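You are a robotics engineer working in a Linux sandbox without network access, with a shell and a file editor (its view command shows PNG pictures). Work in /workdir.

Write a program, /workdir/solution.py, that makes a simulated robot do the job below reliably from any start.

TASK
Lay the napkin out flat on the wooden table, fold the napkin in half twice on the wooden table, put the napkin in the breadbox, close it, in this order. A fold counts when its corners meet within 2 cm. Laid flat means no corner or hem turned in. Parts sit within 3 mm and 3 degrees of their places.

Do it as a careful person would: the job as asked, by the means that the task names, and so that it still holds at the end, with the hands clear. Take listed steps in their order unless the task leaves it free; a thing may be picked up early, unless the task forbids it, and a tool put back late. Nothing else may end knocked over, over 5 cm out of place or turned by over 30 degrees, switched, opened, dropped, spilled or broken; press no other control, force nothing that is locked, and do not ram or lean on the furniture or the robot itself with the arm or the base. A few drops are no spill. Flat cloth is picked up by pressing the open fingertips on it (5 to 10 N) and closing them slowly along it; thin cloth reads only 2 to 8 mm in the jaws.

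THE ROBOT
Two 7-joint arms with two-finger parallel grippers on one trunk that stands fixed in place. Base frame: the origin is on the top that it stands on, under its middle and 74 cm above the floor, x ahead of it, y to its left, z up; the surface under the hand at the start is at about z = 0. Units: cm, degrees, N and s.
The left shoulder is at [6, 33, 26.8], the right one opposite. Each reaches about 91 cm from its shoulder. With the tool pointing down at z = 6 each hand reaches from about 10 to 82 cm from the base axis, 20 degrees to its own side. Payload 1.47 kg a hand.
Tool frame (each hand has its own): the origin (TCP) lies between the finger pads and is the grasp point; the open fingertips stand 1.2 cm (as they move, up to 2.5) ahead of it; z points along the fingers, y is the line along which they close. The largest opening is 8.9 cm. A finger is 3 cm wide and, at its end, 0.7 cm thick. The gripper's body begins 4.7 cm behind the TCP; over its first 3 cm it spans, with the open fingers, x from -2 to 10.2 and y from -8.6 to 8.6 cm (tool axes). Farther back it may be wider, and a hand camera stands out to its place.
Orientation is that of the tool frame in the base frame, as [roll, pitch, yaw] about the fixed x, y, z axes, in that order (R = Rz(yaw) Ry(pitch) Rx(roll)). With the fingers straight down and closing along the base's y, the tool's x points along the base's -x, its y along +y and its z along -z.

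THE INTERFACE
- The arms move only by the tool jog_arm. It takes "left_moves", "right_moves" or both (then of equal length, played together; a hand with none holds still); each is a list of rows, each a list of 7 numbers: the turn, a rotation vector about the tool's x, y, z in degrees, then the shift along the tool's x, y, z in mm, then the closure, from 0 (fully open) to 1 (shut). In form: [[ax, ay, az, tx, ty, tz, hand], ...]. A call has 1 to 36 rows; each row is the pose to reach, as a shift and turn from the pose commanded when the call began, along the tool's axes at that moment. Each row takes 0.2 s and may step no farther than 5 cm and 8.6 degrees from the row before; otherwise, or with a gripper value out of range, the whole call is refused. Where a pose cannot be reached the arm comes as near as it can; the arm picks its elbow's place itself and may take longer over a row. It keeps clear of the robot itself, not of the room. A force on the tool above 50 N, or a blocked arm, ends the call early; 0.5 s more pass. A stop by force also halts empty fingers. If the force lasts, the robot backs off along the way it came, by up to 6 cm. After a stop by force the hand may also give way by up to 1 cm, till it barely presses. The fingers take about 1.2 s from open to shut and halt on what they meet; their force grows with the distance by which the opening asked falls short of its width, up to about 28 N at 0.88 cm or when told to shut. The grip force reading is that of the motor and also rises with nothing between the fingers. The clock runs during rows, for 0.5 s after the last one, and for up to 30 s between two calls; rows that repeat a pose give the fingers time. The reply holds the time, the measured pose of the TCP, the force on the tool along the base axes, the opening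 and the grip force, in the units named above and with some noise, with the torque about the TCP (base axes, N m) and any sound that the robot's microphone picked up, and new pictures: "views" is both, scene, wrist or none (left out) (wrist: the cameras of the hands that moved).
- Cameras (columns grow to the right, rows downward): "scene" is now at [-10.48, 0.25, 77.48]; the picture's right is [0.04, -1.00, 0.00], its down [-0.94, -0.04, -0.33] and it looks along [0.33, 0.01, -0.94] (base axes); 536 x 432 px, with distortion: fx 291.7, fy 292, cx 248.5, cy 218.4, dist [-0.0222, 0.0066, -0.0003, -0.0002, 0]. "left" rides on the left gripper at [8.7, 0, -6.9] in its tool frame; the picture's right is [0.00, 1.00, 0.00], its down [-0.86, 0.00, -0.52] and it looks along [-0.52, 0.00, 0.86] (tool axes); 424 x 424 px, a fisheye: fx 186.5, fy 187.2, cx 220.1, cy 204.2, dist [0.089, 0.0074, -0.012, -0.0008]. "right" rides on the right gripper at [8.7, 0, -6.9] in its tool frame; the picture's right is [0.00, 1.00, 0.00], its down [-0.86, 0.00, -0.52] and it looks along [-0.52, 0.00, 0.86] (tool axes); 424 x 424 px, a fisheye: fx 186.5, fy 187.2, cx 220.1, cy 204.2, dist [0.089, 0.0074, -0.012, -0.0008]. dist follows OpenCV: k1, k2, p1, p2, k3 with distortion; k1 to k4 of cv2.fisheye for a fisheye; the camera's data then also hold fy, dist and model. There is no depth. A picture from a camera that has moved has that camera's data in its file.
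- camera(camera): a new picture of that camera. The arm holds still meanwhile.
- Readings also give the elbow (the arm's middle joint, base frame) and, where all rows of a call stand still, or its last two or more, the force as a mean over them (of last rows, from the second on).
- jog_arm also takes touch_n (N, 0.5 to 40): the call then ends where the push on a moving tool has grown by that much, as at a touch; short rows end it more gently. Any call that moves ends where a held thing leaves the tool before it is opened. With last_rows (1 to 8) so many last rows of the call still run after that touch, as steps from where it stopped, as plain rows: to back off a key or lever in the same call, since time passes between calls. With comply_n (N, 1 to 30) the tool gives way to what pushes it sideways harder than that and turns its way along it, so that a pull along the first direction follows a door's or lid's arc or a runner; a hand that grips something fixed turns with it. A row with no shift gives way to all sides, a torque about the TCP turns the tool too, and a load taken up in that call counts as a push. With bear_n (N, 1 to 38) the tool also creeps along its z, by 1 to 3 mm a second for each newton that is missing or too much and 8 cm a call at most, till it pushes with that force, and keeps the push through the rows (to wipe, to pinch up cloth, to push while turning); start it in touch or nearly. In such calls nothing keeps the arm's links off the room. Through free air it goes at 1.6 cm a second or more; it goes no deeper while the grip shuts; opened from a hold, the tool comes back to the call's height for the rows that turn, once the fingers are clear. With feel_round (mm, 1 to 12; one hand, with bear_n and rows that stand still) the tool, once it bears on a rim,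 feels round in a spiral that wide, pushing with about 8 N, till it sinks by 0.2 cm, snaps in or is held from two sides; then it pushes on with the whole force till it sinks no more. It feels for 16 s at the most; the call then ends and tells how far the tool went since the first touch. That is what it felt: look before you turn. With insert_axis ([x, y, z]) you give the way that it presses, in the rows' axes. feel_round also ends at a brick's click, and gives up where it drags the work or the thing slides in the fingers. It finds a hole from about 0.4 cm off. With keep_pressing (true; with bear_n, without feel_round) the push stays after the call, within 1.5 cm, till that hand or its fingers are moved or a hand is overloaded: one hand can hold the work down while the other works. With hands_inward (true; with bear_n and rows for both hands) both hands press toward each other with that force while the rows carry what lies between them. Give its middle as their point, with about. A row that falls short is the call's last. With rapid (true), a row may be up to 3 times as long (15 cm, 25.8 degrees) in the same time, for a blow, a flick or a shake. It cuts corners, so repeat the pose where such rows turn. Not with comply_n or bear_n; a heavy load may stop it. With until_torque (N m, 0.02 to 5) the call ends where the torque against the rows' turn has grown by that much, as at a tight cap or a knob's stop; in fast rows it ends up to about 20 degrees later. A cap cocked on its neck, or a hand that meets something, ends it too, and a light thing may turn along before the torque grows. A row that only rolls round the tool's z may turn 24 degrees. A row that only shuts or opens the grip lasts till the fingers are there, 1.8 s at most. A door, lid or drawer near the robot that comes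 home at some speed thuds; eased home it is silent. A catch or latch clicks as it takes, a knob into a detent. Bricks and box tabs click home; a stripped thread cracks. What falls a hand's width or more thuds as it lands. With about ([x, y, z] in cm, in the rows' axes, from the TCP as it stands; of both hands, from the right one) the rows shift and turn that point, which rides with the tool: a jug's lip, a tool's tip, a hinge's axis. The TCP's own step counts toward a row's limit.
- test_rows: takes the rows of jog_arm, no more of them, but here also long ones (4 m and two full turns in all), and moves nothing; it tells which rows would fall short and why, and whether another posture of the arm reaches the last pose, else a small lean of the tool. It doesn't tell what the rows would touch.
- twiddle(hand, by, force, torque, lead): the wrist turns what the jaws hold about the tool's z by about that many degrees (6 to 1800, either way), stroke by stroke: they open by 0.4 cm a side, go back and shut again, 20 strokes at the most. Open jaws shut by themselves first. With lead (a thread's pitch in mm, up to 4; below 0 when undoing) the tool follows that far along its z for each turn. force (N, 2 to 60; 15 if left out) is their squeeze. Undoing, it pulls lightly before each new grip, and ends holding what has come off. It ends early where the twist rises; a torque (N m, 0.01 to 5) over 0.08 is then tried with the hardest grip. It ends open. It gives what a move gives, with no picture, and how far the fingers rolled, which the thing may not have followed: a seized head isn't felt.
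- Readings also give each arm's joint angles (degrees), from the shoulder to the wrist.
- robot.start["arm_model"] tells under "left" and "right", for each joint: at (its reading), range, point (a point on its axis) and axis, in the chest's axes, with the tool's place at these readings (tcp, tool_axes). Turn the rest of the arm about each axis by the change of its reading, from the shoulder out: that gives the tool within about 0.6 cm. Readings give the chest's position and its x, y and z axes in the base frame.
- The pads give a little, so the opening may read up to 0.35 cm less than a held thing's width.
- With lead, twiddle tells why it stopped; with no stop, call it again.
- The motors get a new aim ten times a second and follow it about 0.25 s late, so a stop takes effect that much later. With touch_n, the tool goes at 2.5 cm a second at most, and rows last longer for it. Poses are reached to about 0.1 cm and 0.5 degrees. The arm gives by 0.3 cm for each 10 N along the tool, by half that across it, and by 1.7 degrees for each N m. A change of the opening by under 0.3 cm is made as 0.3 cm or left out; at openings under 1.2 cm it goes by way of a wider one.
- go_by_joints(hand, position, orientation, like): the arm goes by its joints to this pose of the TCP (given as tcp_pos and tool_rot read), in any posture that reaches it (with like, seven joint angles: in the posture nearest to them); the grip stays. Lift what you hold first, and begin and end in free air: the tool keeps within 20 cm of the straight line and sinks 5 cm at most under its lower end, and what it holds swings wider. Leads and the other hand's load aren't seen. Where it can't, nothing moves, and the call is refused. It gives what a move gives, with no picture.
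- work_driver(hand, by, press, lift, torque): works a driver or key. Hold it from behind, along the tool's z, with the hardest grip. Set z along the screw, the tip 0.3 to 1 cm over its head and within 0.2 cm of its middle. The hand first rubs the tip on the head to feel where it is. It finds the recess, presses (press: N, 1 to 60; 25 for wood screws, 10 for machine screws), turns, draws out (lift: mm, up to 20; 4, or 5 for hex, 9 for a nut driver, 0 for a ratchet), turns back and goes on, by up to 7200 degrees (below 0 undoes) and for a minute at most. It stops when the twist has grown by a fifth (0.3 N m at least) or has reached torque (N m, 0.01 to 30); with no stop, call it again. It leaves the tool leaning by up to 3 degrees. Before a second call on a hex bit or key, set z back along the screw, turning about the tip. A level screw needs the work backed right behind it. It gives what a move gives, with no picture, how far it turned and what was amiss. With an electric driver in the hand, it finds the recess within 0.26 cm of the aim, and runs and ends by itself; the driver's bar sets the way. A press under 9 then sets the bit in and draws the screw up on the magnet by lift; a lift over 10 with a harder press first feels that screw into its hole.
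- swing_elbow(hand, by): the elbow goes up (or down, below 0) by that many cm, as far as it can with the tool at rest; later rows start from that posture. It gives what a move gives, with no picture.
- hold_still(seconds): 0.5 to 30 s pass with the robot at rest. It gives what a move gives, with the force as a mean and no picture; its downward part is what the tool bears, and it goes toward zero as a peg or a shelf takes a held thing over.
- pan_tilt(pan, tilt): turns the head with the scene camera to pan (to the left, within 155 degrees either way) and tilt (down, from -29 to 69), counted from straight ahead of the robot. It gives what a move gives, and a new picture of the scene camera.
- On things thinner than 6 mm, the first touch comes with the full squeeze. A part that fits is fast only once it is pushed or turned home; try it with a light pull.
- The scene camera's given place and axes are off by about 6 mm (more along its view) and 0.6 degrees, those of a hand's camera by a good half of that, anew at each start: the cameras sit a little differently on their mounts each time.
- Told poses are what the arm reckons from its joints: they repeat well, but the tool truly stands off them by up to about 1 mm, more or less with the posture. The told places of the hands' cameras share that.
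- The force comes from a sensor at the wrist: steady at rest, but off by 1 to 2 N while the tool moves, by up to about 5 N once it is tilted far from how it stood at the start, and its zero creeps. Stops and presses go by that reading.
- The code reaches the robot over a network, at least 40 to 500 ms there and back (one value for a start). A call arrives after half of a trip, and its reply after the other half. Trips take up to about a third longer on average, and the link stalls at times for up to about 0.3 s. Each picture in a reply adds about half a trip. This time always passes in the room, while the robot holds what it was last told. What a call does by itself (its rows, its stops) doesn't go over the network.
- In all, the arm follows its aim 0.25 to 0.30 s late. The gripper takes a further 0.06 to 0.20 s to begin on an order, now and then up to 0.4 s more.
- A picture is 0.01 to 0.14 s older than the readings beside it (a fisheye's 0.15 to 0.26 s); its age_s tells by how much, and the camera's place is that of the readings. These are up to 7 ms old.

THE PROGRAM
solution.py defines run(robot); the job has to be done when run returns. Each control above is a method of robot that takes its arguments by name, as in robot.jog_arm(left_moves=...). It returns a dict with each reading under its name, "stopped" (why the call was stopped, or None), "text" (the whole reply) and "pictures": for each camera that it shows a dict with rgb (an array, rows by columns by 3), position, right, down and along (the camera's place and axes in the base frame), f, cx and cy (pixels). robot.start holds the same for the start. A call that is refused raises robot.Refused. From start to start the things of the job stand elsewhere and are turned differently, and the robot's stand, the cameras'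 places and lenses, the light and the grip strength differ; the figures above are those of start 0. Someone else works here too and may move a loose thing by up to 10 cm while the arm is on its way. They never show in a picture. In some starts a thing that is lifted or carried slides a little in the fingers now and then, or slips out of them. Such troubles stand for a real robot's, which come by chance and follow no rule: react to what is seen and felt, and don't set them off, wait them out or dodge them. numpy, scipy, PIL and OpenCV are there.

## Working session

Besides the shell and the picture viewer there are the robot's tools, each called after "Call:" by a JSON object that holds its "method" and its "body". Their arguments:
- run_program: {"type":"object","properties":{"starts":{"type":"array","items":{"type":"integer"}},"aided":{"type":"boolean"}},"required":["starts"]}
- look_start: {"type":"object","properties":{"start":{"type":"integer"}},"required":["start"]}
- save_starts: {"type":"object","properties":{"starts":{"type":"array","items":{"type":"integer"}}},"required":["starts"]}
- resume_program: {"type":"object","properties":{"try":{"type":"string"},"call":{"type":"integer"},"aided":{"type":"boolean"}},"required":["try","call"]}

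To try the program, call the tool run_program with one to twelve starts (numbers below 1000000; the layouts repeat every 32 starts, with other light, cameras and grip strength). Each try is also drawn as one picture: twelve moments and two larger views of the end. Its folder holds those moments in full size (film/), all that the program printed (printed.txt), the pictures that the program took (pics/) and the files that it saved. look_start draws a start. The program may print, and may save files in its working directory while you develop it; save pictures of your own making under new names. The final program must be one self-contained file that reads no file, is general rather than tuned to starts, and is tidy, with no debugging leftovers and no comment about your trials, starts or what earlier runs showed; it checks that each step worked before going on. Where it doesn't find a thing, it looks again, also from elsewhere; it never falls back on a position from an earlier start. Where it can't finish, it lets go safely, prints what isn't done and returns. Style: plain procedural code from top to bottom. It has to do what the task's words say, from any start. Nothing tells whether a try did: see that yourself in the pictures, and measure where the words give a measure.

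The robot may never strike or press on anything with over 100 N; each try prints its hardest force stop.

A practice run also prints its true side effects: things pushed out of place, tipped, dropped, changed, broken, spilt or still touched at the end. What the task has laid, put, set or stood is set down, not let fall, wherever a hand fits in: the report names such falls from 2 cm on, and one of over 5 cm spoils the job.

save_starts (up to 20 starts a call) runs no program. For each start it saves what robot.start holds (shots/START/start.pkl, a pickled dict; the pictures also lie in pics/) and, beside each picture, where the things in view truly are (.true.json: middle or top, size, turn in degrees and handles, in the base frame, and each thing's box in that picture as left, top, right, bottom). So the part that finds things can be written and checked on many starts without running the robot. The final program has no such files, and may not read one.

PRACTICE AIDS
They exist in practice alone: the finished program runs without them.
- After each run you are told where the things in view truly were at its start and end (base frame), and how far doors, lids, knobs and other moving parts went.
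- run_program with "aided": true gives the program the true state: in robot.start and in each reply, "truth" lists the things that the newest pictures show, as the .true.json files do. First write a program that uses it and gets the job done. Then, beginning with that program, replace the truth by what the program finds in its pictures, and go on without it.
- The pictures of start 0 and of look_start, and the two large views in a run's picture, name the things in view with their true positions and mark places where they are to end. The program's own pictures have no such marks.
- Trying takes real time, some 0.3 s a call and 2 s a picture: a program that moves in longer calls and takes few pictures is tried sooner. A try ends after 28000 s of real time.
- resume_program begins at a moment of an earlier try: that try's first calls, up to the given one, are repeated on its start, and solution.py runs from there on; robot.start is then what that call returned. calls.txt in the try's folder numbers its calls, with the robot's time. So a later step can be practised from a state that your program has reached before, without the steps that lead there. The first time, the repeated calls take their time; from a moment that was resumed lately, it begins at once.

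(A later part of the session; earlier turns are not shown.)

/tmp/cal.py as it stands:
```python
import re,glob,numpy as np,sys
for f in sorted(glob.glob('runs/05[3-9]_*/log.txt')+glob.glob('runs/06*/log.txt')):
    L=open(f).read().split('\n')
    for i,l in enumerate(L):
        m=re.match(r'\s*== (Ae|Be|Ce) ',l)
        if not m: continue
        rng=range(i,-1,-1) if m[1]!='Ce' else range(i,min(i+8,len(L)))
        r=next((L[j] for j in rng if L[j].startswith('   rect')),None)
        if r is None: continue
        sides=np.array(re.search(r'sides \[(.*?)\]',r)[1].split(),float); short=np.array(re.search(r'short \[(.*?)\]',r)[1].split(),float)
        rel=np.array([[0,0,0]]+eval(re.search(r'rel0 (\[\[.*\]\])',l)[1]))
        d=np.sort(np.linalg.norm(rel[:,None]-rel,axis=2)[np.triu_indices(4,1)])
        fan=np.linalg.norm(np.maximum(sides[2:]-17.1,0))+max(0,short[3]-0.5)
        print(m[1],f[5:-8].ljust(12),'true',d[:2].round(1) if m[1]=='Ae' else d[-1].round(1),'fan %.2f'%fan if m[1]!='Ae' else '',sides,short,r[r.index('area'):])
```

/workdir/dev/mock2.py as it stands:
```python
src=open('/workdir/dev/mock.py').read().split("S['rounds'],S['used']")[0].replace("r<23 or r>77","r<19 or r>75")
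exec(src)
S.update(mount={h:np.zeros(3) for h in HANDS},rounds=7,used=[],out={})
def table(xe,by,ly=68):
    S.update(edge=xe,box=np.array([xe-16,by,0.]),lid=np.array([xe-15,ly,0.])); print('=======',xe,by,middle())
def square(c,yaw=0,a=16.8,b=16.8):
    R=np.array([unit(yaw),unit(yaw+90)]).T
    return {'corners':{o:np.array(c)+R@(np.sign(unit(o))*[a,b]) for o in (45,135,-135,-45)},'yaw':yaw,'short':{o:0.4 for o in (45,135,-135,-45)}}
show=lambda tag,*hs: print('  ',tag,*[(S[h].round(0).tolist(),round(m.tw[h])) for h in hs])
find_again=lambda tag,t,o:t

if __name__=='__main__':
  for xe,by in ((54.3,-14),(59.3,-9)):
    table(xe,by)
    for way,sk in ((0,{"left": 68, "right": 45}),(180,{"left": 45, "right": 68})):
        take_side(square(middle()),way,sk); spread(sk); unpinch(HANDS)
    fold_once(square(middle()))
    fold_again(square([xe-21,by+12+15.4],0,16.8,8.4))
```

```bash
cd /workdir; cat dev/vis.py dev/vbox.py; cat dev/edit.py; cat dev/mock9.py
```

```text
RES = 0.2
X0, X1, Y0, Y1 = -24.0, 72.0, -50.0, 100.0
GX, GY = np.meshgrid(np.arange(X1, X0, -RES), np.arange(Y1, Y0, -RES), indexing="ij")


def project(pic, pts):
    d = np.asarray(pts, float) - pic["position"]
    x, y, z = d @ pic["right"], d @ pic["down"], d @ pic["along"]
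    k = pic["dist"]
    if pic["model"] == "fisheye":
        r = np.hypot(x, y) + 1e-9
        th = np.arctan2(r, z)
        s = th * (1 + k[0] * th**2 + k[1] * th**4 + k[2] * th**6 + k[3] * th**8) / r
        a, b, ok = x * s, y * s, th < 1.06
    else:
        zz = np.maximum(z, 1e-3)
        x, y = x / zz, y / zz
        r2 = np.minimum(x * x + y * y, 4.0)
        s = 1 + k[0] * r2 + k[1] * r2**2 + k[4] * r2**3
        a = x * s + 2 * k[2] * x * y + k[3] * (r2 + 2 * x * x)
        b = y * s + k[2] * (r2 + 2 * y * y) + 2 * k[3] * x * y
        ok = z > 1
    u, v = pic["f"] * a + pic["cx"], pic["fy"] * b + pic["cy"]
    h, w = pic["rgb"].shape[:2]
    return u, v, ok & (u > 1) & (u < w - 2) & (v > 1) & (v < h - 2)


def to_xy(cols_rows):
    p = np.asarray(cols_rows, float)
    return np.stack([X1 - p[..., 1] * RES, Y1 - p[..., 0] * RES], -1)


def to_px(xy):
    p = np.asarray(xy, float)
    return np.stack([(Y1 - p[..., 1]) / RES, (X1 - p[..., 0]) / RES], -1)


def sample(img, xy):
    p = to_px(xy).astype(np.float32)
    q = p.reshape(-1, 1, 2) if p.ndim != 3 else p
    return cv2.remap(img.astype(np.float32), q[..., 0], q[..., 1], cv2.INTER_LINEAR).reshape(p.shape[:-1])


def disc(cm):
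    n = 2 * int(round(cm / RES)) + 1
    return cv2.getStructuringElement(cv2.MORPH_ELLIPSE, (n, n))


def own_hand(pic):
    """Pixels of a hand camera that show its own fingers or housing."""
    g = cv2.GaussianBlur(pic["rgb"].max(2).astype(np.float32), (0, 0), 0.8)
    hide = np.zeros(g.shape, np.uint8)
    if pic["model"] == "fisheye":
        hide[215:] = g[215:] < 0.36 * np.percentile(g[40:300, 100:330], 70)
        hide = cv2.dilate(cv2.morphologyEx(hide, cv2.MORPH_OPEN, np.ones((5, 5), np.uint8)), np.ones((5, 5), np.uint8))
        hide[322:] = 1
    return hide


def top_view(pic, z=0.15):
    u, v, ok = project(pic, np.stack([GX, GY, np.full_like(GX, z)], -1))
    u, v = u.astype(np.float32), v.astype(np.float32)
    ok &= cv2.remap(own_hand(pic), u, v, cv2.INTER_NEAREST) == 0
    src = pic["rgb"].astype(np.float32)
    rgb = cv2.GaussianBlur(cv2.remap(cv2.GaussianBlur(src, (0, 0), 0.5), u, v, cv2.INTER_LINEAR), (0, 0), 0.7)
    log = np.log(rgb + 2)
    red, yellow = log[..., 0] - log[..., 1], log[..., 1] - log[..., 2]
    on = ok & (GX > -10) & (GX < 52) & (GY > -45) & (GY < 80)
    bright = on & (log[..., 1] > np.percentile(log[..., 1][on], 30))
    wood = bright & (yellow > np.percentile(yellow[bright], 80) - 0.1)
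    wood &= red < np.percentile(red[wood], 30) + 0.06
    return {"rgb": rgb, "ok": ok, "red": red - np.median(red[wood]), "yellow": yellow - np.median(yellow[wood]), "light": log[..., 1] - np.median(log[..., 1][wood]), "eye": np.array(pic["position"])}


def cloth_mask(view):
    checks = (view["ok"] & (view["red"] > 0.36) & (view["yellow"] < -0.1 + 0.15 * view["red"])).astype(np.uint8)
    checks = cv2.morphologyEx(checks, cv2.MORPH_OPEN, np.ones((2, 2), np.uint8))
    if checks.sum() < 30:
        return np.zeros_like(checks)
    near = cv2.dilate(checks, disc(3.0)) > 0
    inner = (cv2.dilate(checks, disc(1.0)) > 0) & (cv2.erode(near.astype(np.uint8), disc(3.0)) > 0) | (checks > 0)
    cloth = np.median(view["yellow"][inner])
    wood = (view["ok"] & ~near & (view["yellow"] > cloth + 0.06) & (view["red"] < 0.09)).astype(np.float32)
    level = (cloth + (cv2.GaussianBlur(view["yellow"] * wood, (0, 0), 12)) / (cv2.GaussianBlur(wood, (0, 0), 12) + 1e-3)) / 2
    mask = (view["ok"] & near & ((view["yellow"] < level) & (GX < S.get("edge", X1) - 0.4) | (checks > 0))).astype(np.uint8)
    mask = cv2.morphologyEx(cv2.morphologyEx(mask, cv2.MORPH_CLOSE, disc(0.4)), cv2.MORPH_OPEN, np.ones((3, 3), np.uint8))
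    n, labels = cv2.connectedComponents(mask)
    best = np.argmax(np.bincount(labels[checks > 0], minlength=n)[1:]) + 1
    rim = max(cv2.findContours((labels == best).astype(np.uint8), cv2.RETR_EXTERNAL, cv2.CHAIN_APPROX_NONE)[0], key=len)
    return cv2.drawContours(np.zeros_like(mask), [rim], 0, 1, -1)


def outline(mask):
    """The mask's rim as points 0.2 cm apart, counterclockwise seen from above."""
    rims = cv2.findContours(mask, cv2.RETR_EXTERNAL, cv2.CHAIN_APPROX_NONE)[0]
    if not rims:
        return np.zeros((0, 2))
    p = to_xy(max(rims, key=len)[:, 0])
    if np.sum(p[:, 0] * np.roll(p[:, 1], -1) - p[:, 1] * np.roll(p[:, 0], -1)) < 0:
        p = p[::-1]
    p = (p + np.roll(p, 1, 0) + np.roll(p, -1, 0)) / 3
    p = np.vstack([p, p[:1]])
    s = np.r_[0, np.cumsum(np.linalg.norm(np.diff(p, axis=0), axis=1))]
    t = np.arange(0, s[-1], 0.2)
    return np.stack([np.interp(t, s, p[:, 0]), np.interp(t, s, p[:, 1])], -1)


CHECK = 2.96


def weave(view, mask, centres, spread=1.5):
    """Direction (modulo 90 degrees) and strength of the check pattern round each centre."""
    off = np.stack(np.meshgrid(*[np.arange(-3.2, 3.3, 0.4)] * 2), -1).reshape(-1, 2)
    pts = centres[:, None] + off
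    w = sample(cv2.erode(mask, disc(0.2)), pts) * np.exp(-(off**2).sum(1) / (2 * spread**2))
    val = np.minimum(sample(view["red"], pts), 0.7)
    total = w.sum(1, keepdims=True) + 1e-6
    val = (val - (val * w).sum(1, keepdims=True) / total) * w / total
    turns = np.arange(0, 180, 3.0)
    amp = np.abs(val @ np.exp(2j * np.pi / CHECK * off @ unit(turns)))
    both = np.sqrt(amp[:, :30] * amp[:, 30:]) + (amp[:, :30] + amp[:, 30:]) / 2
    return turns[both.argmax(1)], both.max(1)


def survey(view, mask):
    """The rim with, for each point, its heading, its bend, and whether it runs along the weave as a hem does."""
    o = outline(mask)
    ahead, behind = np.roll(o, -6, 0) - o, o - np.roll(o, 6, 0)
    heading = np.degrees(np.arctan2(*(ahead + behind).T[::-1]))
    ahead, behind = np.roll(o, -12, 0) - np.roll(o, -2, 0), np.roll(o, 2, 0) - np.roll(o, 12, 0)
    bend = wrap(np.degrees(np.arctan2(*ahead.T[::-1]) - np.arctan2(*behind.T[::-1])))
    grain, strength = weave(view, mask, o + 1.3 * unit(heading + 90).T)
    seen = sample(cv2.erode(view["ok"].astype(np.uint8), disc(0.6)), o) > 0.5
    skew = wrap(heading - grain, 90)
    return {"rim": o, "heading": heading, "bend": bend, "skew": skew, "strength": strength, "seen": seen, "hem": seen & (np.abs(skew) < 17) & (strength > 0.06)}


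def hem_from(sv, i, way):
    """Index of the farthest rim point up to which a hem runs from the corner i."""
    n = len(sv["rim"])
    end, misses = i, 0
    for k in range(6, min(190, n // 2)):
        j = (i + way * k) % n
        if sv["hem"][j]:
            end, misses = j, max(0, misses - 1)
        else:
            misses += 1
        if misses > 11 or (k > 12 and abs(sv["bend"][j]) > 50):
            break
    return end


def tips(sv, least=50):
    """Convex points of the rim, each with the two hems that leave it."""
    b, o = sv["bend"], sv["rim"]
    found = []
    for i in np.flatnonzero((b > least) & sv["seen"]):
        if b[i] < np.roll(b, 10 - i)[:21].max():
            continue
        ends = [hem_from(sv, i, way) for way in (1, -1)]
        found.append({"i": i, "at": o[i], "bend": b[i], "ends": ends, "runs": [float(np.linalg.norm(o[j] - o[i])) for j in ends],
                      "out": angle(o[i] - (o[(i + 12) % len(o)] + o[i - 12]) / 2)})
    return found


SIDE, RIM, PLATE, KNOB = 24.0, 5.0, 1.2, 3.0


def brown_mask(view):
    cloth = cv2.dilate(cloth_mask(view), disc(0.4)) > 0
    brown = view["ok"] & ~cloth & (view["red"] > 0.035) & (view["red"] - 0.2 * view["light"] > 0.13) & (view["light"] < -0.1)
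    return brown.astype(np.float32), view["ok"] & ~cloth


def find_square(view, top, near, within=12):
    """Best place of a brown square block of this height, as (score, [x, y, yaw]); the view is one of the table's plane."""
    tone = 4 * np.clip(view["red"], 0, 0.3) - 0.5 * np.clip(view["light"], -1.6, 0.3)
    tone[view["yellow"] + view["red"] < -0.2] = 0
    tone[~brown_mask(view)[1]] = np.nan
    eye = view["eye"]
    along = np.linspace(-11, 11, 12)

    def score(centres, yaw):
        total = 0
        for k in range(4):
            n, t = unit(yaw + 90 * k), unit(yaw + 90 * k + 90)
            p = centres[:, None] + n * SIDE / 2 + along[:, None] * t
            z = np.where((eye[:2] - centres) @ n > SIDE / 2, 0, top)[:, None, None]
            p = eye[:2] + (p - eye[:2]) * eye[2] / (eye[2] - z)
            total = total + np.nan_to_num(np.clip(sample(tone, p - 0.7 * n) - sample(tone, p + 0.7 * n), -0.3, 0.6), nan=0.1).mean(1) / 4
        return total

    best = (0.0, np.r_[near[:2], 0.0])
    for reach, step, turns in ((within, 1.0, np.arange(-45, 45, 5.0)), (1, 0.2, np.arange(-4, 4.1, 1))):
        grid = best[1][:2] + np.stack(np.meshgrid(*[np.arange(-reach, reach + 0.01, step)] * 2), -1).reshape(-1, 2)
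        for yaw in best[1][2] + turns:
            s = score(grid, yaw)
            if s.max() > best[0]:
                best = (float(s.max()), np.r_[grid[s.argmax()], wrap(yaw, 90)])
    return best


def find_knob(view, near=None, reach=14):
    """The grey spot with brown wood all round it, as (score, place)."""
    def ring(img, inner, outer):
        kernel = disc(outer).astype(np.float32)
        if inner:
            m = int(round((outer - inner) / RES))
            kernel[m:-m, m:-m] -= disc(inner)
        return cv2.filter2D(img.astype(np.float32), -1, kernel / kernel.sum())
    brown, seen = brown_mask(view)
    grey = np.where(view["ok"], np.clip(-(view["red"] + 0.5 * view["yellow"]) * 5 + 0.2, 0, 1), 0)
    around = ring(brown, 2.6, 6.0) / (ring(view["ok"], 2.6, 6.0) + 0.05)
    score = ring(grey, 0, 1.6) * np.clip((around - 0.45) / 0.3, 0, 1)
    if near is not None:
        score = score * (np.hypot(GX - near[0], GY - near[1]) < reach)
    i = np.unravel_index(score.argmax(), score.shape)
    w = grey * (np.hypot(GX - GX[i], GY - GY[i]) < 2.4) + 1e-12
    return float(score[i]), np.array([(GX * w).sum(), (GY * w).sum()]) / w.sum()


def far_edge(view, y0, y1):
    """Where the table ends between these two y, or None."""
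    cols = (GY[0] > y0) & (GY[0] < y1)
    bare = view["ok"] & (cloth_mask(view) == 0)
    step = 0
    for level in (view["light"], 2 * view["yellow"]):
        level = np.where(bare, level, np.nan)[:, cols]
        step = step + np.nan_to_num(np.minimum(np.abs(np.roll(level, -4, 0) - np.roll(level, 4, 0)), 0.6)).mean(1) * (GX[:, 0] > 40)
    w = np.maximum(step - 0.6 * step.max(), 0) * (np.abs(GX[:, 0] - GX[step.argmax(), 0]) < 2)
    return float(w @ GX[:, 0] / w.sum()) if step.max() > 0.15 else None


def fit_square(pic, centre, yaw, z):
    """Fits a square's top to its edges in the picture: x, y, yaw, height and the slopes along x and y, or None."""
    logs = np.log(cv2.GaussianBlur(pic["rgb"].astype(np.float32), (0, 0), 0.7) + 2)
    tone = 3 * (logs[..., 0] - logs[..., 1]) - logs[..., 1]
    tone[cv2.dilate(own_hand(pic), np.ones((3, 3), np.uint8)) > 0] = np.nan
    eye = np.array(pic["position"])
    fit = np.array([*centre, yaw, z, 0.0, 0.0])
    for reach in (2.4, 1.2, 0.8, 0.8):
        d = np.linspace(-reach, reach, 49)
        rows, gaps, sides = [], [], []
        for k in range(4):
            n, t = unit(fit[2] + 90 * k), unit(fit[2] + 90 * k + 90)
            for s in np.linspace(-10.5, 10.5, 22):
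                p = n * (SIDE / 2 + d[:, None, None]) + t * (s + np.linspace(-0.4, 0.4, 5)[:, None])
                u, v, ok = project(pic, np.dstack([p + fit[:2], fit[3] + p @ np.radians(fit[4:])]))
                line = np.where(ok, cv2.remap(tone, u.astype(np.float32), v.astype(np.float32), cv2.INTER_LINEAR), np.nan).mean(1)
                lo, hi = np.flatnonzero(np.r_[True, np.isnan(line[:24])])[-1], 24 + np.flatnonzero(np.r_[np.isnan(line[24:]), True])[0]
                if lo > 19 or hi < 30:
                    continue
                rise = line[lo:hi] - line[hi - 3:hi].mean()
                inside = np.flatnonzero(rise > 0.45)
                if len(inside) < 3 or inside[-1] > len(rise) - 5:
                    continue
                j = inside[-1] + np.argmax(rise[inside[-1]:] < 0.3)
                edge = np.interp(0.3, rise[[j, j - 1]], d[lo:hi][[j, j - 1]])
                p = n * SIDE / 2 + t * s
                lever = n @ (p + fit[:2] - eye[:2]) / (eye[2] - fit[3])
                weight = 1 / (1 + max(lever, 0.5) ** 2)
                rows.append(weight * np.array([*n, -np.radians(s), lever, *(lever * np.radians(p))]))
                gaps.append(weight * edge)
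                sides.append(k)
        if np.sum(np.bincount(sides, minlength=4) >= 5) < 3:
            return None
        rows, gaps, w = np.array(rows), np.array(gaps), np.ones(len(gaps))
        prior = np.diag([0, 0, 0, 0.05, 0.015, 0.015]) * (reach / 0.8) ** 2
        for _ in range(6):
            step = np.linalg.lstsq(np.vstack([rows * w[:, None], prior]), np.r_[gaps * w, prior @ (np.r_[fit[:3], z, 0, 0] - fit)], rcond=None)[0]
            miss = np.abs(gaps - rows @ step)
            w = 1 / np.sqrt(1 + (miss / (2 * np.median(miss) + 0.005)) ** 2)
        fit = fit + step
    return fit if np.median(miss) < 0.05 else None


def mount_error(pic):
    """How far a hand camera truly sits from its told place (right, down, along), from the outlines of its own open fingertips."""
    edges = [((x, 4.44, 1.2), (0, -0.7, 0.7)) for x in np.linspace(-1.1, 1.0, 8)]
    edges += [((1.5, y, 1.2), (0.7, 0, 0.7)) for y in np.linspace(4.65, 4.95, 8)]
    edges += [((1.5, 5.14, z), (0.4, 0.9, 0)) for z in np.linspace(0.2, 0.9, 8)]
    at, out = (np.vstack([a, a * [1, -1, 1]]) for a in np.array(edges).transpose(1, 0, 2))
    tool = np.array([[0, 1, 0], [-0.856, 0, -0.517], [-0.517, 0, 0.856]])
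    lens = {**pic, "position": np.zeros(3), "right": np.eye(3)[0], "down": np.eye(3)[1], "along": np.eye(3)[2]}
    grey = np.minimum(pic["rgb"].max(2), np.percentile(pic["rgb"].max(2)[230:270, 180:260], 30)).astype(np.float32)
    best = np.zeros(3)
    for reach, gap, blur in ((1.4, 0.2, 1.5), (0.3, 0.1, 1.0), (0.08, 0.1, 1.0)):
        img = cv2.GaussianBlur(grey, (0, 0), blur)
        grid = best + np.stack(np.meshgrid(*[np.linspace(-reach, reach, 15)] * 3), -1).reshape(-1, 3)
        score = 0
        for side in (1, -1):
            u, v, _ = project(lens, (at + side * gap * out - [8.7, 0, -6.9]) @ tool.T - grid[:, None])
            score = score + side * cv2.remap(img, u.astype(np.float32), v.astype(np.float32), cv2.INTER_LINEAR).mean(1)
        best = grid[score.argmax()]
    return best - MOUNT_BIAS, score.max() / grey.max()


MOUNT_BIAS = np.array([0.02, -0.19, 0.42])


def corrected(pic, error):
    return {**pic, "position": np.array(pic["position"]) + error @ np.array([pic["right"], pic["down"], pic["along"]])}
import re
class Src:
    def __init__(s,f): s.f=f; s.t=open(f).read()
    def put(s,name,new):
        m=re.search(r'^def %s\(.*?(?=^def |^[A-Z]+[A-Z, ]* = |\Z)'%name,s.t,re.S|re.M); assert m,name
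        s.t=s.t[:m.start()]+new.strip('\n')+('\n\n\n' if new.strip() else '')+s.t[m.end():]
    def sub(s,a,b):
        assert a in s.t,a
        s.t=s.t.replace(a,b)
    def save(s): open(s.f,'w').write(s.t.rstrip('\n')+'\n')
exec(open('/workdir/dev/mock2.py').read().split("if __name__")[0])
log=lambda *a: None if 'press' in a[0] or 'hem?' in a[0] or a[0].startswith('  ') else print(*a)
state=lambda tag,*a: show(tag,*HANDS)
S.update(t0=time.time(),out={},second=5.4,leans="right",rounds=20)
m.pic=L('048_start28/k129_u08.pkl')['pic']; V=top_view(m.pic)
take_middle=(lambda f: lambda r: (lambda: None)() or _tm(r))(0); _tm=lambda r: descend(reach_over({h:((r["corners"][45*s]+r["corners"][135*s])/2-[0,1.7*s],90) for h,s in SIDES},5.2))
def overview(tag,xy,z):
    rise(); park_right(); go('left',P(xy,z,0),0); return {**OV,'view':V}
for xe,by in ((54.3,-14),(59.3,-9),(59.3,-19),(54.3,-9)):
    table(xe,by); rise(); park_right()
    r=square(middle(),0,17.1,17.1); r['sides']=np.full(4,34.); print(lies_well(r))
    OV=square(np.array([0.6*xe-0.9,max(27,by+39)])+6.3*unit(-34),-34,8.6,17.1)
    r=fold_once({**r,'view':V})
    OV=square([xe-11,max(15,by+30)],0,8.6,8.6)
    r=fold_again(r); stow(r)
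```

```bash
cd /workdir; for s in 0 13 14 15 16 18 21 22 39 56; do echo "--- $s"; grep -E "^->|TROUBLE|close \{" runs/059_start$s/log.txt | sed -E 's/\{.*\}//' | cut -c1-150; done; grep -E "CHECK|DONE" runs/059_start{8,33}/log.txt | head -30
```

```text
--- 0
-> drape [20.1 56.2] 11
-> long way 
-> spread 0.74 1 
-> spread 0.75 1 
   TROUBLE: the napkin would not lie flat
--- 13
-> drape [21.  50.3] -47
-> drape [51.2 19.4] 24
-> spread 0.82 -1 
-> spread 0.67 -1 
   TROUBLE: the napkin would not lie flat
--- 14
-> drape [16.7 56.3] -4
-> drape [28.9 13. ] 46
-> spread 0.78 -1 
-> open [] 
-> open [] 
   TROUBLE: the napkin would not lie flat
--- 15
-> drape [21.1 51.4] -47
-> spread 0.87 -1 
-> spread 0.81 1 
-> open [] 
   close  flaws [0.21 0.24 0.43 0.13] sides [32.4 33.8 33.7 33.3] diag [46.81 46.3 ]
-> square
   close  flaws [0.62 0.21 0.3  0.13] sides [32.8 33.6 33.6 33.7] diag [46.8  46.53]
-> square
   TROUBLE: the napkin would not lie flat
--- 16
-> drape [20.2 55.1] 6
-> spread 1.02 -1 
-> open [-135] 
-> open [135] 
   close  flaws [0.4  0.76 0.12 0.61] sides [34.  33.2 33.4 34.1] diag [46.22 47.15]
-> square
   TROUBLE: the napkin would not lie flat
--- 18
-> drape [25.6 55.9] -54
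-> long way 
-> spread 0.61 1 
-> spread 0.65 1 
-> drape [59.1 12.8] -46
   TROUBLE: the napkin would not lie flat
--- 21
-> drape [14.5 61.4] 65
-> spread 0.78 -1 
-> spread 1.05 -1 
-> drape [36.  15.4] -55
   TROUBLE: the napkin would not lie flat
--- 22
-> drape [25.9 56.4] -52
-> long way 
-> spread 0.88 1 
-> open [45] 
-> open [135] 
   TROUBLE: the napkin would not lie flat
--- 39
-> drape [24.9 53.2] 5
-> spread 0.92 -1 
-> spread 1.05 -1 
-> drape [50.2  6.4] -47
-> long way 
   TROUBLE: the napkin would not lie flat
--- 56
-> drape [25.9 66.2] 41
-> long way 
-> spread 1.16 1 
-> open [] 
-> open [] 
-> open [-135] 
   TROUBLE: the napkin would not lie flat
runs/059_start8/log.txt:CHECK 0 True
runs/059_start8/log.txt:DONE 1
runs/059_start8/log.txt:CHECK 1 True
runs/059_start8/log.txt:DONE 2
runs/059_start8/log.txt:CHECK 2 True
runs/059_start8/log.txt:DONE 3
runs/059_start8/log.txt:CHECK 3 True
runs/059_start8/log.txt:DONE 4
runs/059_start33/log.txt:CHECK 0 True
runs/059_start33/log.txt:DONE 1
runs/059_start33/log.txt:CHECK 1 True
runs/059_start33/log.txt:DONE 2
runs/059_start33/log.txt:CHECK 2 True
runs/059_start33/log.txt:DONE 3
runs/059_start33/log.txt:CHECK 3 True
runs/059_start33/log.txt:DONE 4
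```

```bash
cd /workdir; ls -l --time-style=full-iso runs/059_start*/log.txt runs/059_start*/film.png | awk '{print $7, $9}' | sort | sed -n '1p;6p;12p;18p;22,24p'; ls -l --time-style=full-iso runs/059_start8/k0*.pkl | head -2; grep -E "^\[" runs/059_start8/log.txt | awk 'NR%6==0' ; tail -3 runs/059_start33/log.txt; nproc; uptime
```

```text
00:00:00.000000000 runs/059_start0/film.png
00:00:00.000000000 runs/059_start18/film.png
00:00:00.000000000 runs/059_start8/film.png
10:50:04.439690609 runs/059_start21/log.txt
10:53:10.310178141 runs/059_start56/log.txt
11:02:52.671015149 runs/059_start33/log.txt
11:05:48.616442622 runs/059_start8/log.txt
-rw-r--r-- 1 agent agent 541075 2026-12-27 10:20:30.874151352 +0000 runs/059_start8/k004_mount.pkl
-rw-r--r-- 1 agent agent 541132 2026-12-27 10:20:34.831001726 +0000 runs/059_start8/k005_mount.pkl
[down] call=40 t=86.7 real=764
[unpinched] call=61 t=133.2 real=1156
[pulled] call=98 t=210.8 real=1524
[Bend] call=168 t=364.5 real=2326
DONE 4
STOWED
[end] call=212 t=400.6 real=2566
2
 11:07:12 up 21:56,  0 users,  load average: 0.32, 0.10, 0.03
```

```bash
cd /workdir; for f in $(grep -lE "CHECK [123] False|^DONE 0" runs/0[45]*/log.txt); do echo "--- $f"; grep -E "^->|CHECK|^DONE 0|TROUBLE|   rect" $f | awk '/CHECK [123] False|^DONE 0/{p=1} p' | sed -E 's/   rect.*area ([0-9]+).*/A\1/; s/\{.*//; s/\[.*//' | tr '\n' ';' | cut -c1-500; echo; done; python /tmp/cal.py | grep -E "^(Be|Ce)" | cut -c1-50; python -c "import black" ; python -c "import pyflakes"
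```

```text
--- runs/048_start1/log.txt
DONE 0;A308;-> drape ;A322;-> drape ;   TROUBLE: the napkin would not lie flat;A365;DONE 0;

--- runs/048_start10/log.txt
DONE 0;

--- runs/048_start17/log.txt
DONE 0;

--- runs/048_start28/log.txt
DONE 0;

--- runs/048_start3/log.txt
DONE 0;

--- runs/048_start5/log.txt
DONE 0;A516;-> spread 1.09 -1 ;A526;-> drape ;   TROUBLE: the napkin would not lie flat;A367;DONE 0;

--- runs/049_start0/log.txt
DONE 0;A559;-> spread 1.23 -1 ;A550;-> drape ;A339;-> drape ;A410;-> drape ;A397;-> long way ;   TROUBLE: the napkin was lost or a hand was stopped;A407;-> spread 0.82 -1 ;A898;-> spread 1.19 1 ;   TROUBLE: the napkin would not lie flat;A1088;DONE 0;

--- runs/054_start12/log.txt
DONE 0;   TROUBLE: the napkin would not lie flat;

--- runs/054_start19/log.txt
DONE 0;   TROUBLE: the napkin would not lie flat;

--- runs/057_start13/log.txt
DONE 0;A1025;-> open ;A1146;   TROUBLE: the napkin was not caught by its middle;A1000;DONE 0;A999;-> spread 1.23 -1 ;A1125;-> square;A1136;A587;DONE 0;   TROUBLE: the napkin would not lie flat;

--- runs/057_start20/log.txt
DONE 0;A559;-> spread 1.2 -1 ;A633;-> spread 0.98 -1 ;A604;-> drape ;A448;-> spread 0.86 -1 ;   TROUBLE: the napkin would not lie flat;

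--- runs/057_start22/log.txt
DONE 0;A623;-> spread 1.19 -1 ;A604;-> drape ;A346;-> spread 0.63 -1 ;A584;-> spread 0.72 -1 ;A604;-> drape ;A373;-> spread 0.75 -1 ;   TROUBLE: the napkin would not lie flat;

--- runs/057_start33/log.txt
DONE 0;A617;-> spread 1.18 -1 ;A621;-> drape ;A382;-> long way ;A513;-> spread 0.87 1 ;A746;-> spread 0.98 -1 ;A1133;-> open ;   TROUBLE: the napkin would not lie flat;

--- runs/057_start39/log.txt
DONE 0;A301;-> drape ;A267;-> drape ;A272;-> drape ;A291;-> drape ;   TROUBLE: the napkin would not lie flat;

--- runs/057_start56/log.txt
DONE 0;A287;-> drape ;   TROUBLE: the napkin would not lie flat;

--- runs/057_start58/log.txt
DONE 0;   TROUBLE: the napkin would not lie flat;

--- runs/058_start0/log.txt
CHECK 2 False;DONE 0;   TROUBLE: the napkin would not lie flat;

--- runs/058_start16/log.txt
CHECK 2 False;DONE 0;A346;-> drape ;A355;-> spread 0.71 -1 ;A516;-> spread 0.97 -1 ;   TROUBLE: the napkin would not lie flat;

--- runs/058_start21/log.txt
CHECK 2 False;DONE 0;A314;-> drape ;   TROUBLE: the napkin would not lie flat;

--- runs/058_start33/log.txt
CHECK 1 False;DONE 0;A568;-> spread 1.23 -1 ;A552;-> drape ;A401;-> spread 0.64 -1 ;A1052;-> open ;A1099;-> open ;A1118;-> open ;   TROUBLE: the napkin would not lie flat;

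Be 053_start0   true 1.6 fan 0.32 [17.5 17.2 17.4 
Ce 053_start0   true 1.1 fan 0.72 [17.3 17.3 17.5 
Be 054_start0   true 1.5 fan 0.50 [17.5 17.1 17.6 
Ce 054_start0   true 1.2 fan 0.36 [17.4 17.1 17.4 
Be 054_start14  true 0.9 fan 0.50 [16.5 17.2 17.1 
Ce 054_start14  true 4.3 fan 2.15 [17.3 17.3 18.2 
Be 054_start15  true 3.8 fan 2.36 [18.  17.6 18.6 
Ce 054_start15  true 4.4 fan 2.32 [17.6 17.4 18.2 
Be 054_start16  true 1.8 fan 0.50 [17.5 17.3 16.9 
Ce 054_start16  true 3.3 fan 2.26 [17.7 17.6 17.6 
Be 054_start18  true 1.5 fan 0.22 [17.2 17.2 17.3 
Ce 054_start18  true 3.4 fan 0.51 [17.4 17.2 17.5 
Be 054_start21  true 3.2 fan 1.95 [18.1 17.6 18.6 
Ce 054_start21  true 3.3 fan 1.44 [17.7 17.8 17.9 
Be 054_start8   true 2.2 fan 0.50 [17.4 17.3 17.5 
Ce 054_start8   true 1.5 fan 0.32 [17.3 17.3 17.2 
Be 055_start0   true 1.3 fan 0.32 [17.1 16.9 17.4 
Ce 055_start0   true 16.9 fan 9.24 [20.6 23.2 21.8
Be 056_start0   true 1.5 fan 0.51 [17.  17.1 17.6 
Ce 056_start0   true 2.0 fan 0.85 [17.5 17.5 17.9 
Ce 056_start0   true 1.8 fan 0.81 [16.7 17.7 17.8 
Be 057_start39  true 2.0 fan 0.32 [17.5 17.2 17.4 
Ce 057_start39  true 9.0 fan 0.22 [17.3 17.4 17.3 
Be 057_start56  true 1.1 fan 0.87 [17.4 17.  17.5 
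Be 058_start0   true 5.3 fan 2.88 [17.7 17.7 17.7 
Be 058_start15  true 1.9 fan 1.22 [17.  17.  17.9 
Ce 058_start15  true 2.2 fan 1.32 [17.8 17.  18.2 
Be 058_start16  true 12.8 fan 4.71 [20.3 17.7 19.2
Be 058_start21  true 14.5 fan 1.14 [19.8 16.8 17.6
Be 058_start22  true 3.4 fan 2.29 [17.2 16.8 18.4 
Ce 058_start22  true 2.3 fan 1.30 [17.7 17.2 18.2 
Be 058_start39  true 13.0 fan 1.21 [19.6 17.2 17.2
Ce 058_start39  true 15.4 fan 1.73 [18.9 17.6 17.4
Be 058_start56  true 1.7 fan 0.30 [17.2 17.1 17.4 
Ce 058_start56  true 3.0 fan 2.13 [16.9 18.  17.4 
Be 059_start33  true 3.6 fan 2.09 [17.8 17.2 17.9 
Ce 059_start33  true 3.1 fan 1.78 [17.4 17.2 18.  
Be 059_start8   true 2.0 fan 1.48 [17.7 17.3 17.5 
Ce 059_start8   true 2.8 fan 2.39 [17.4 17.6 17.8 Traceback (most recent call last):
  File "<string>", line 1, in <module>
    import black
ModuleNotFoundError: No module named 'black'
Traceback (most recent call last):
  File "<string>", line 1, in <module>
    import pyflakes
ModuleNotFoundError: No module named 'pyflakes'
```

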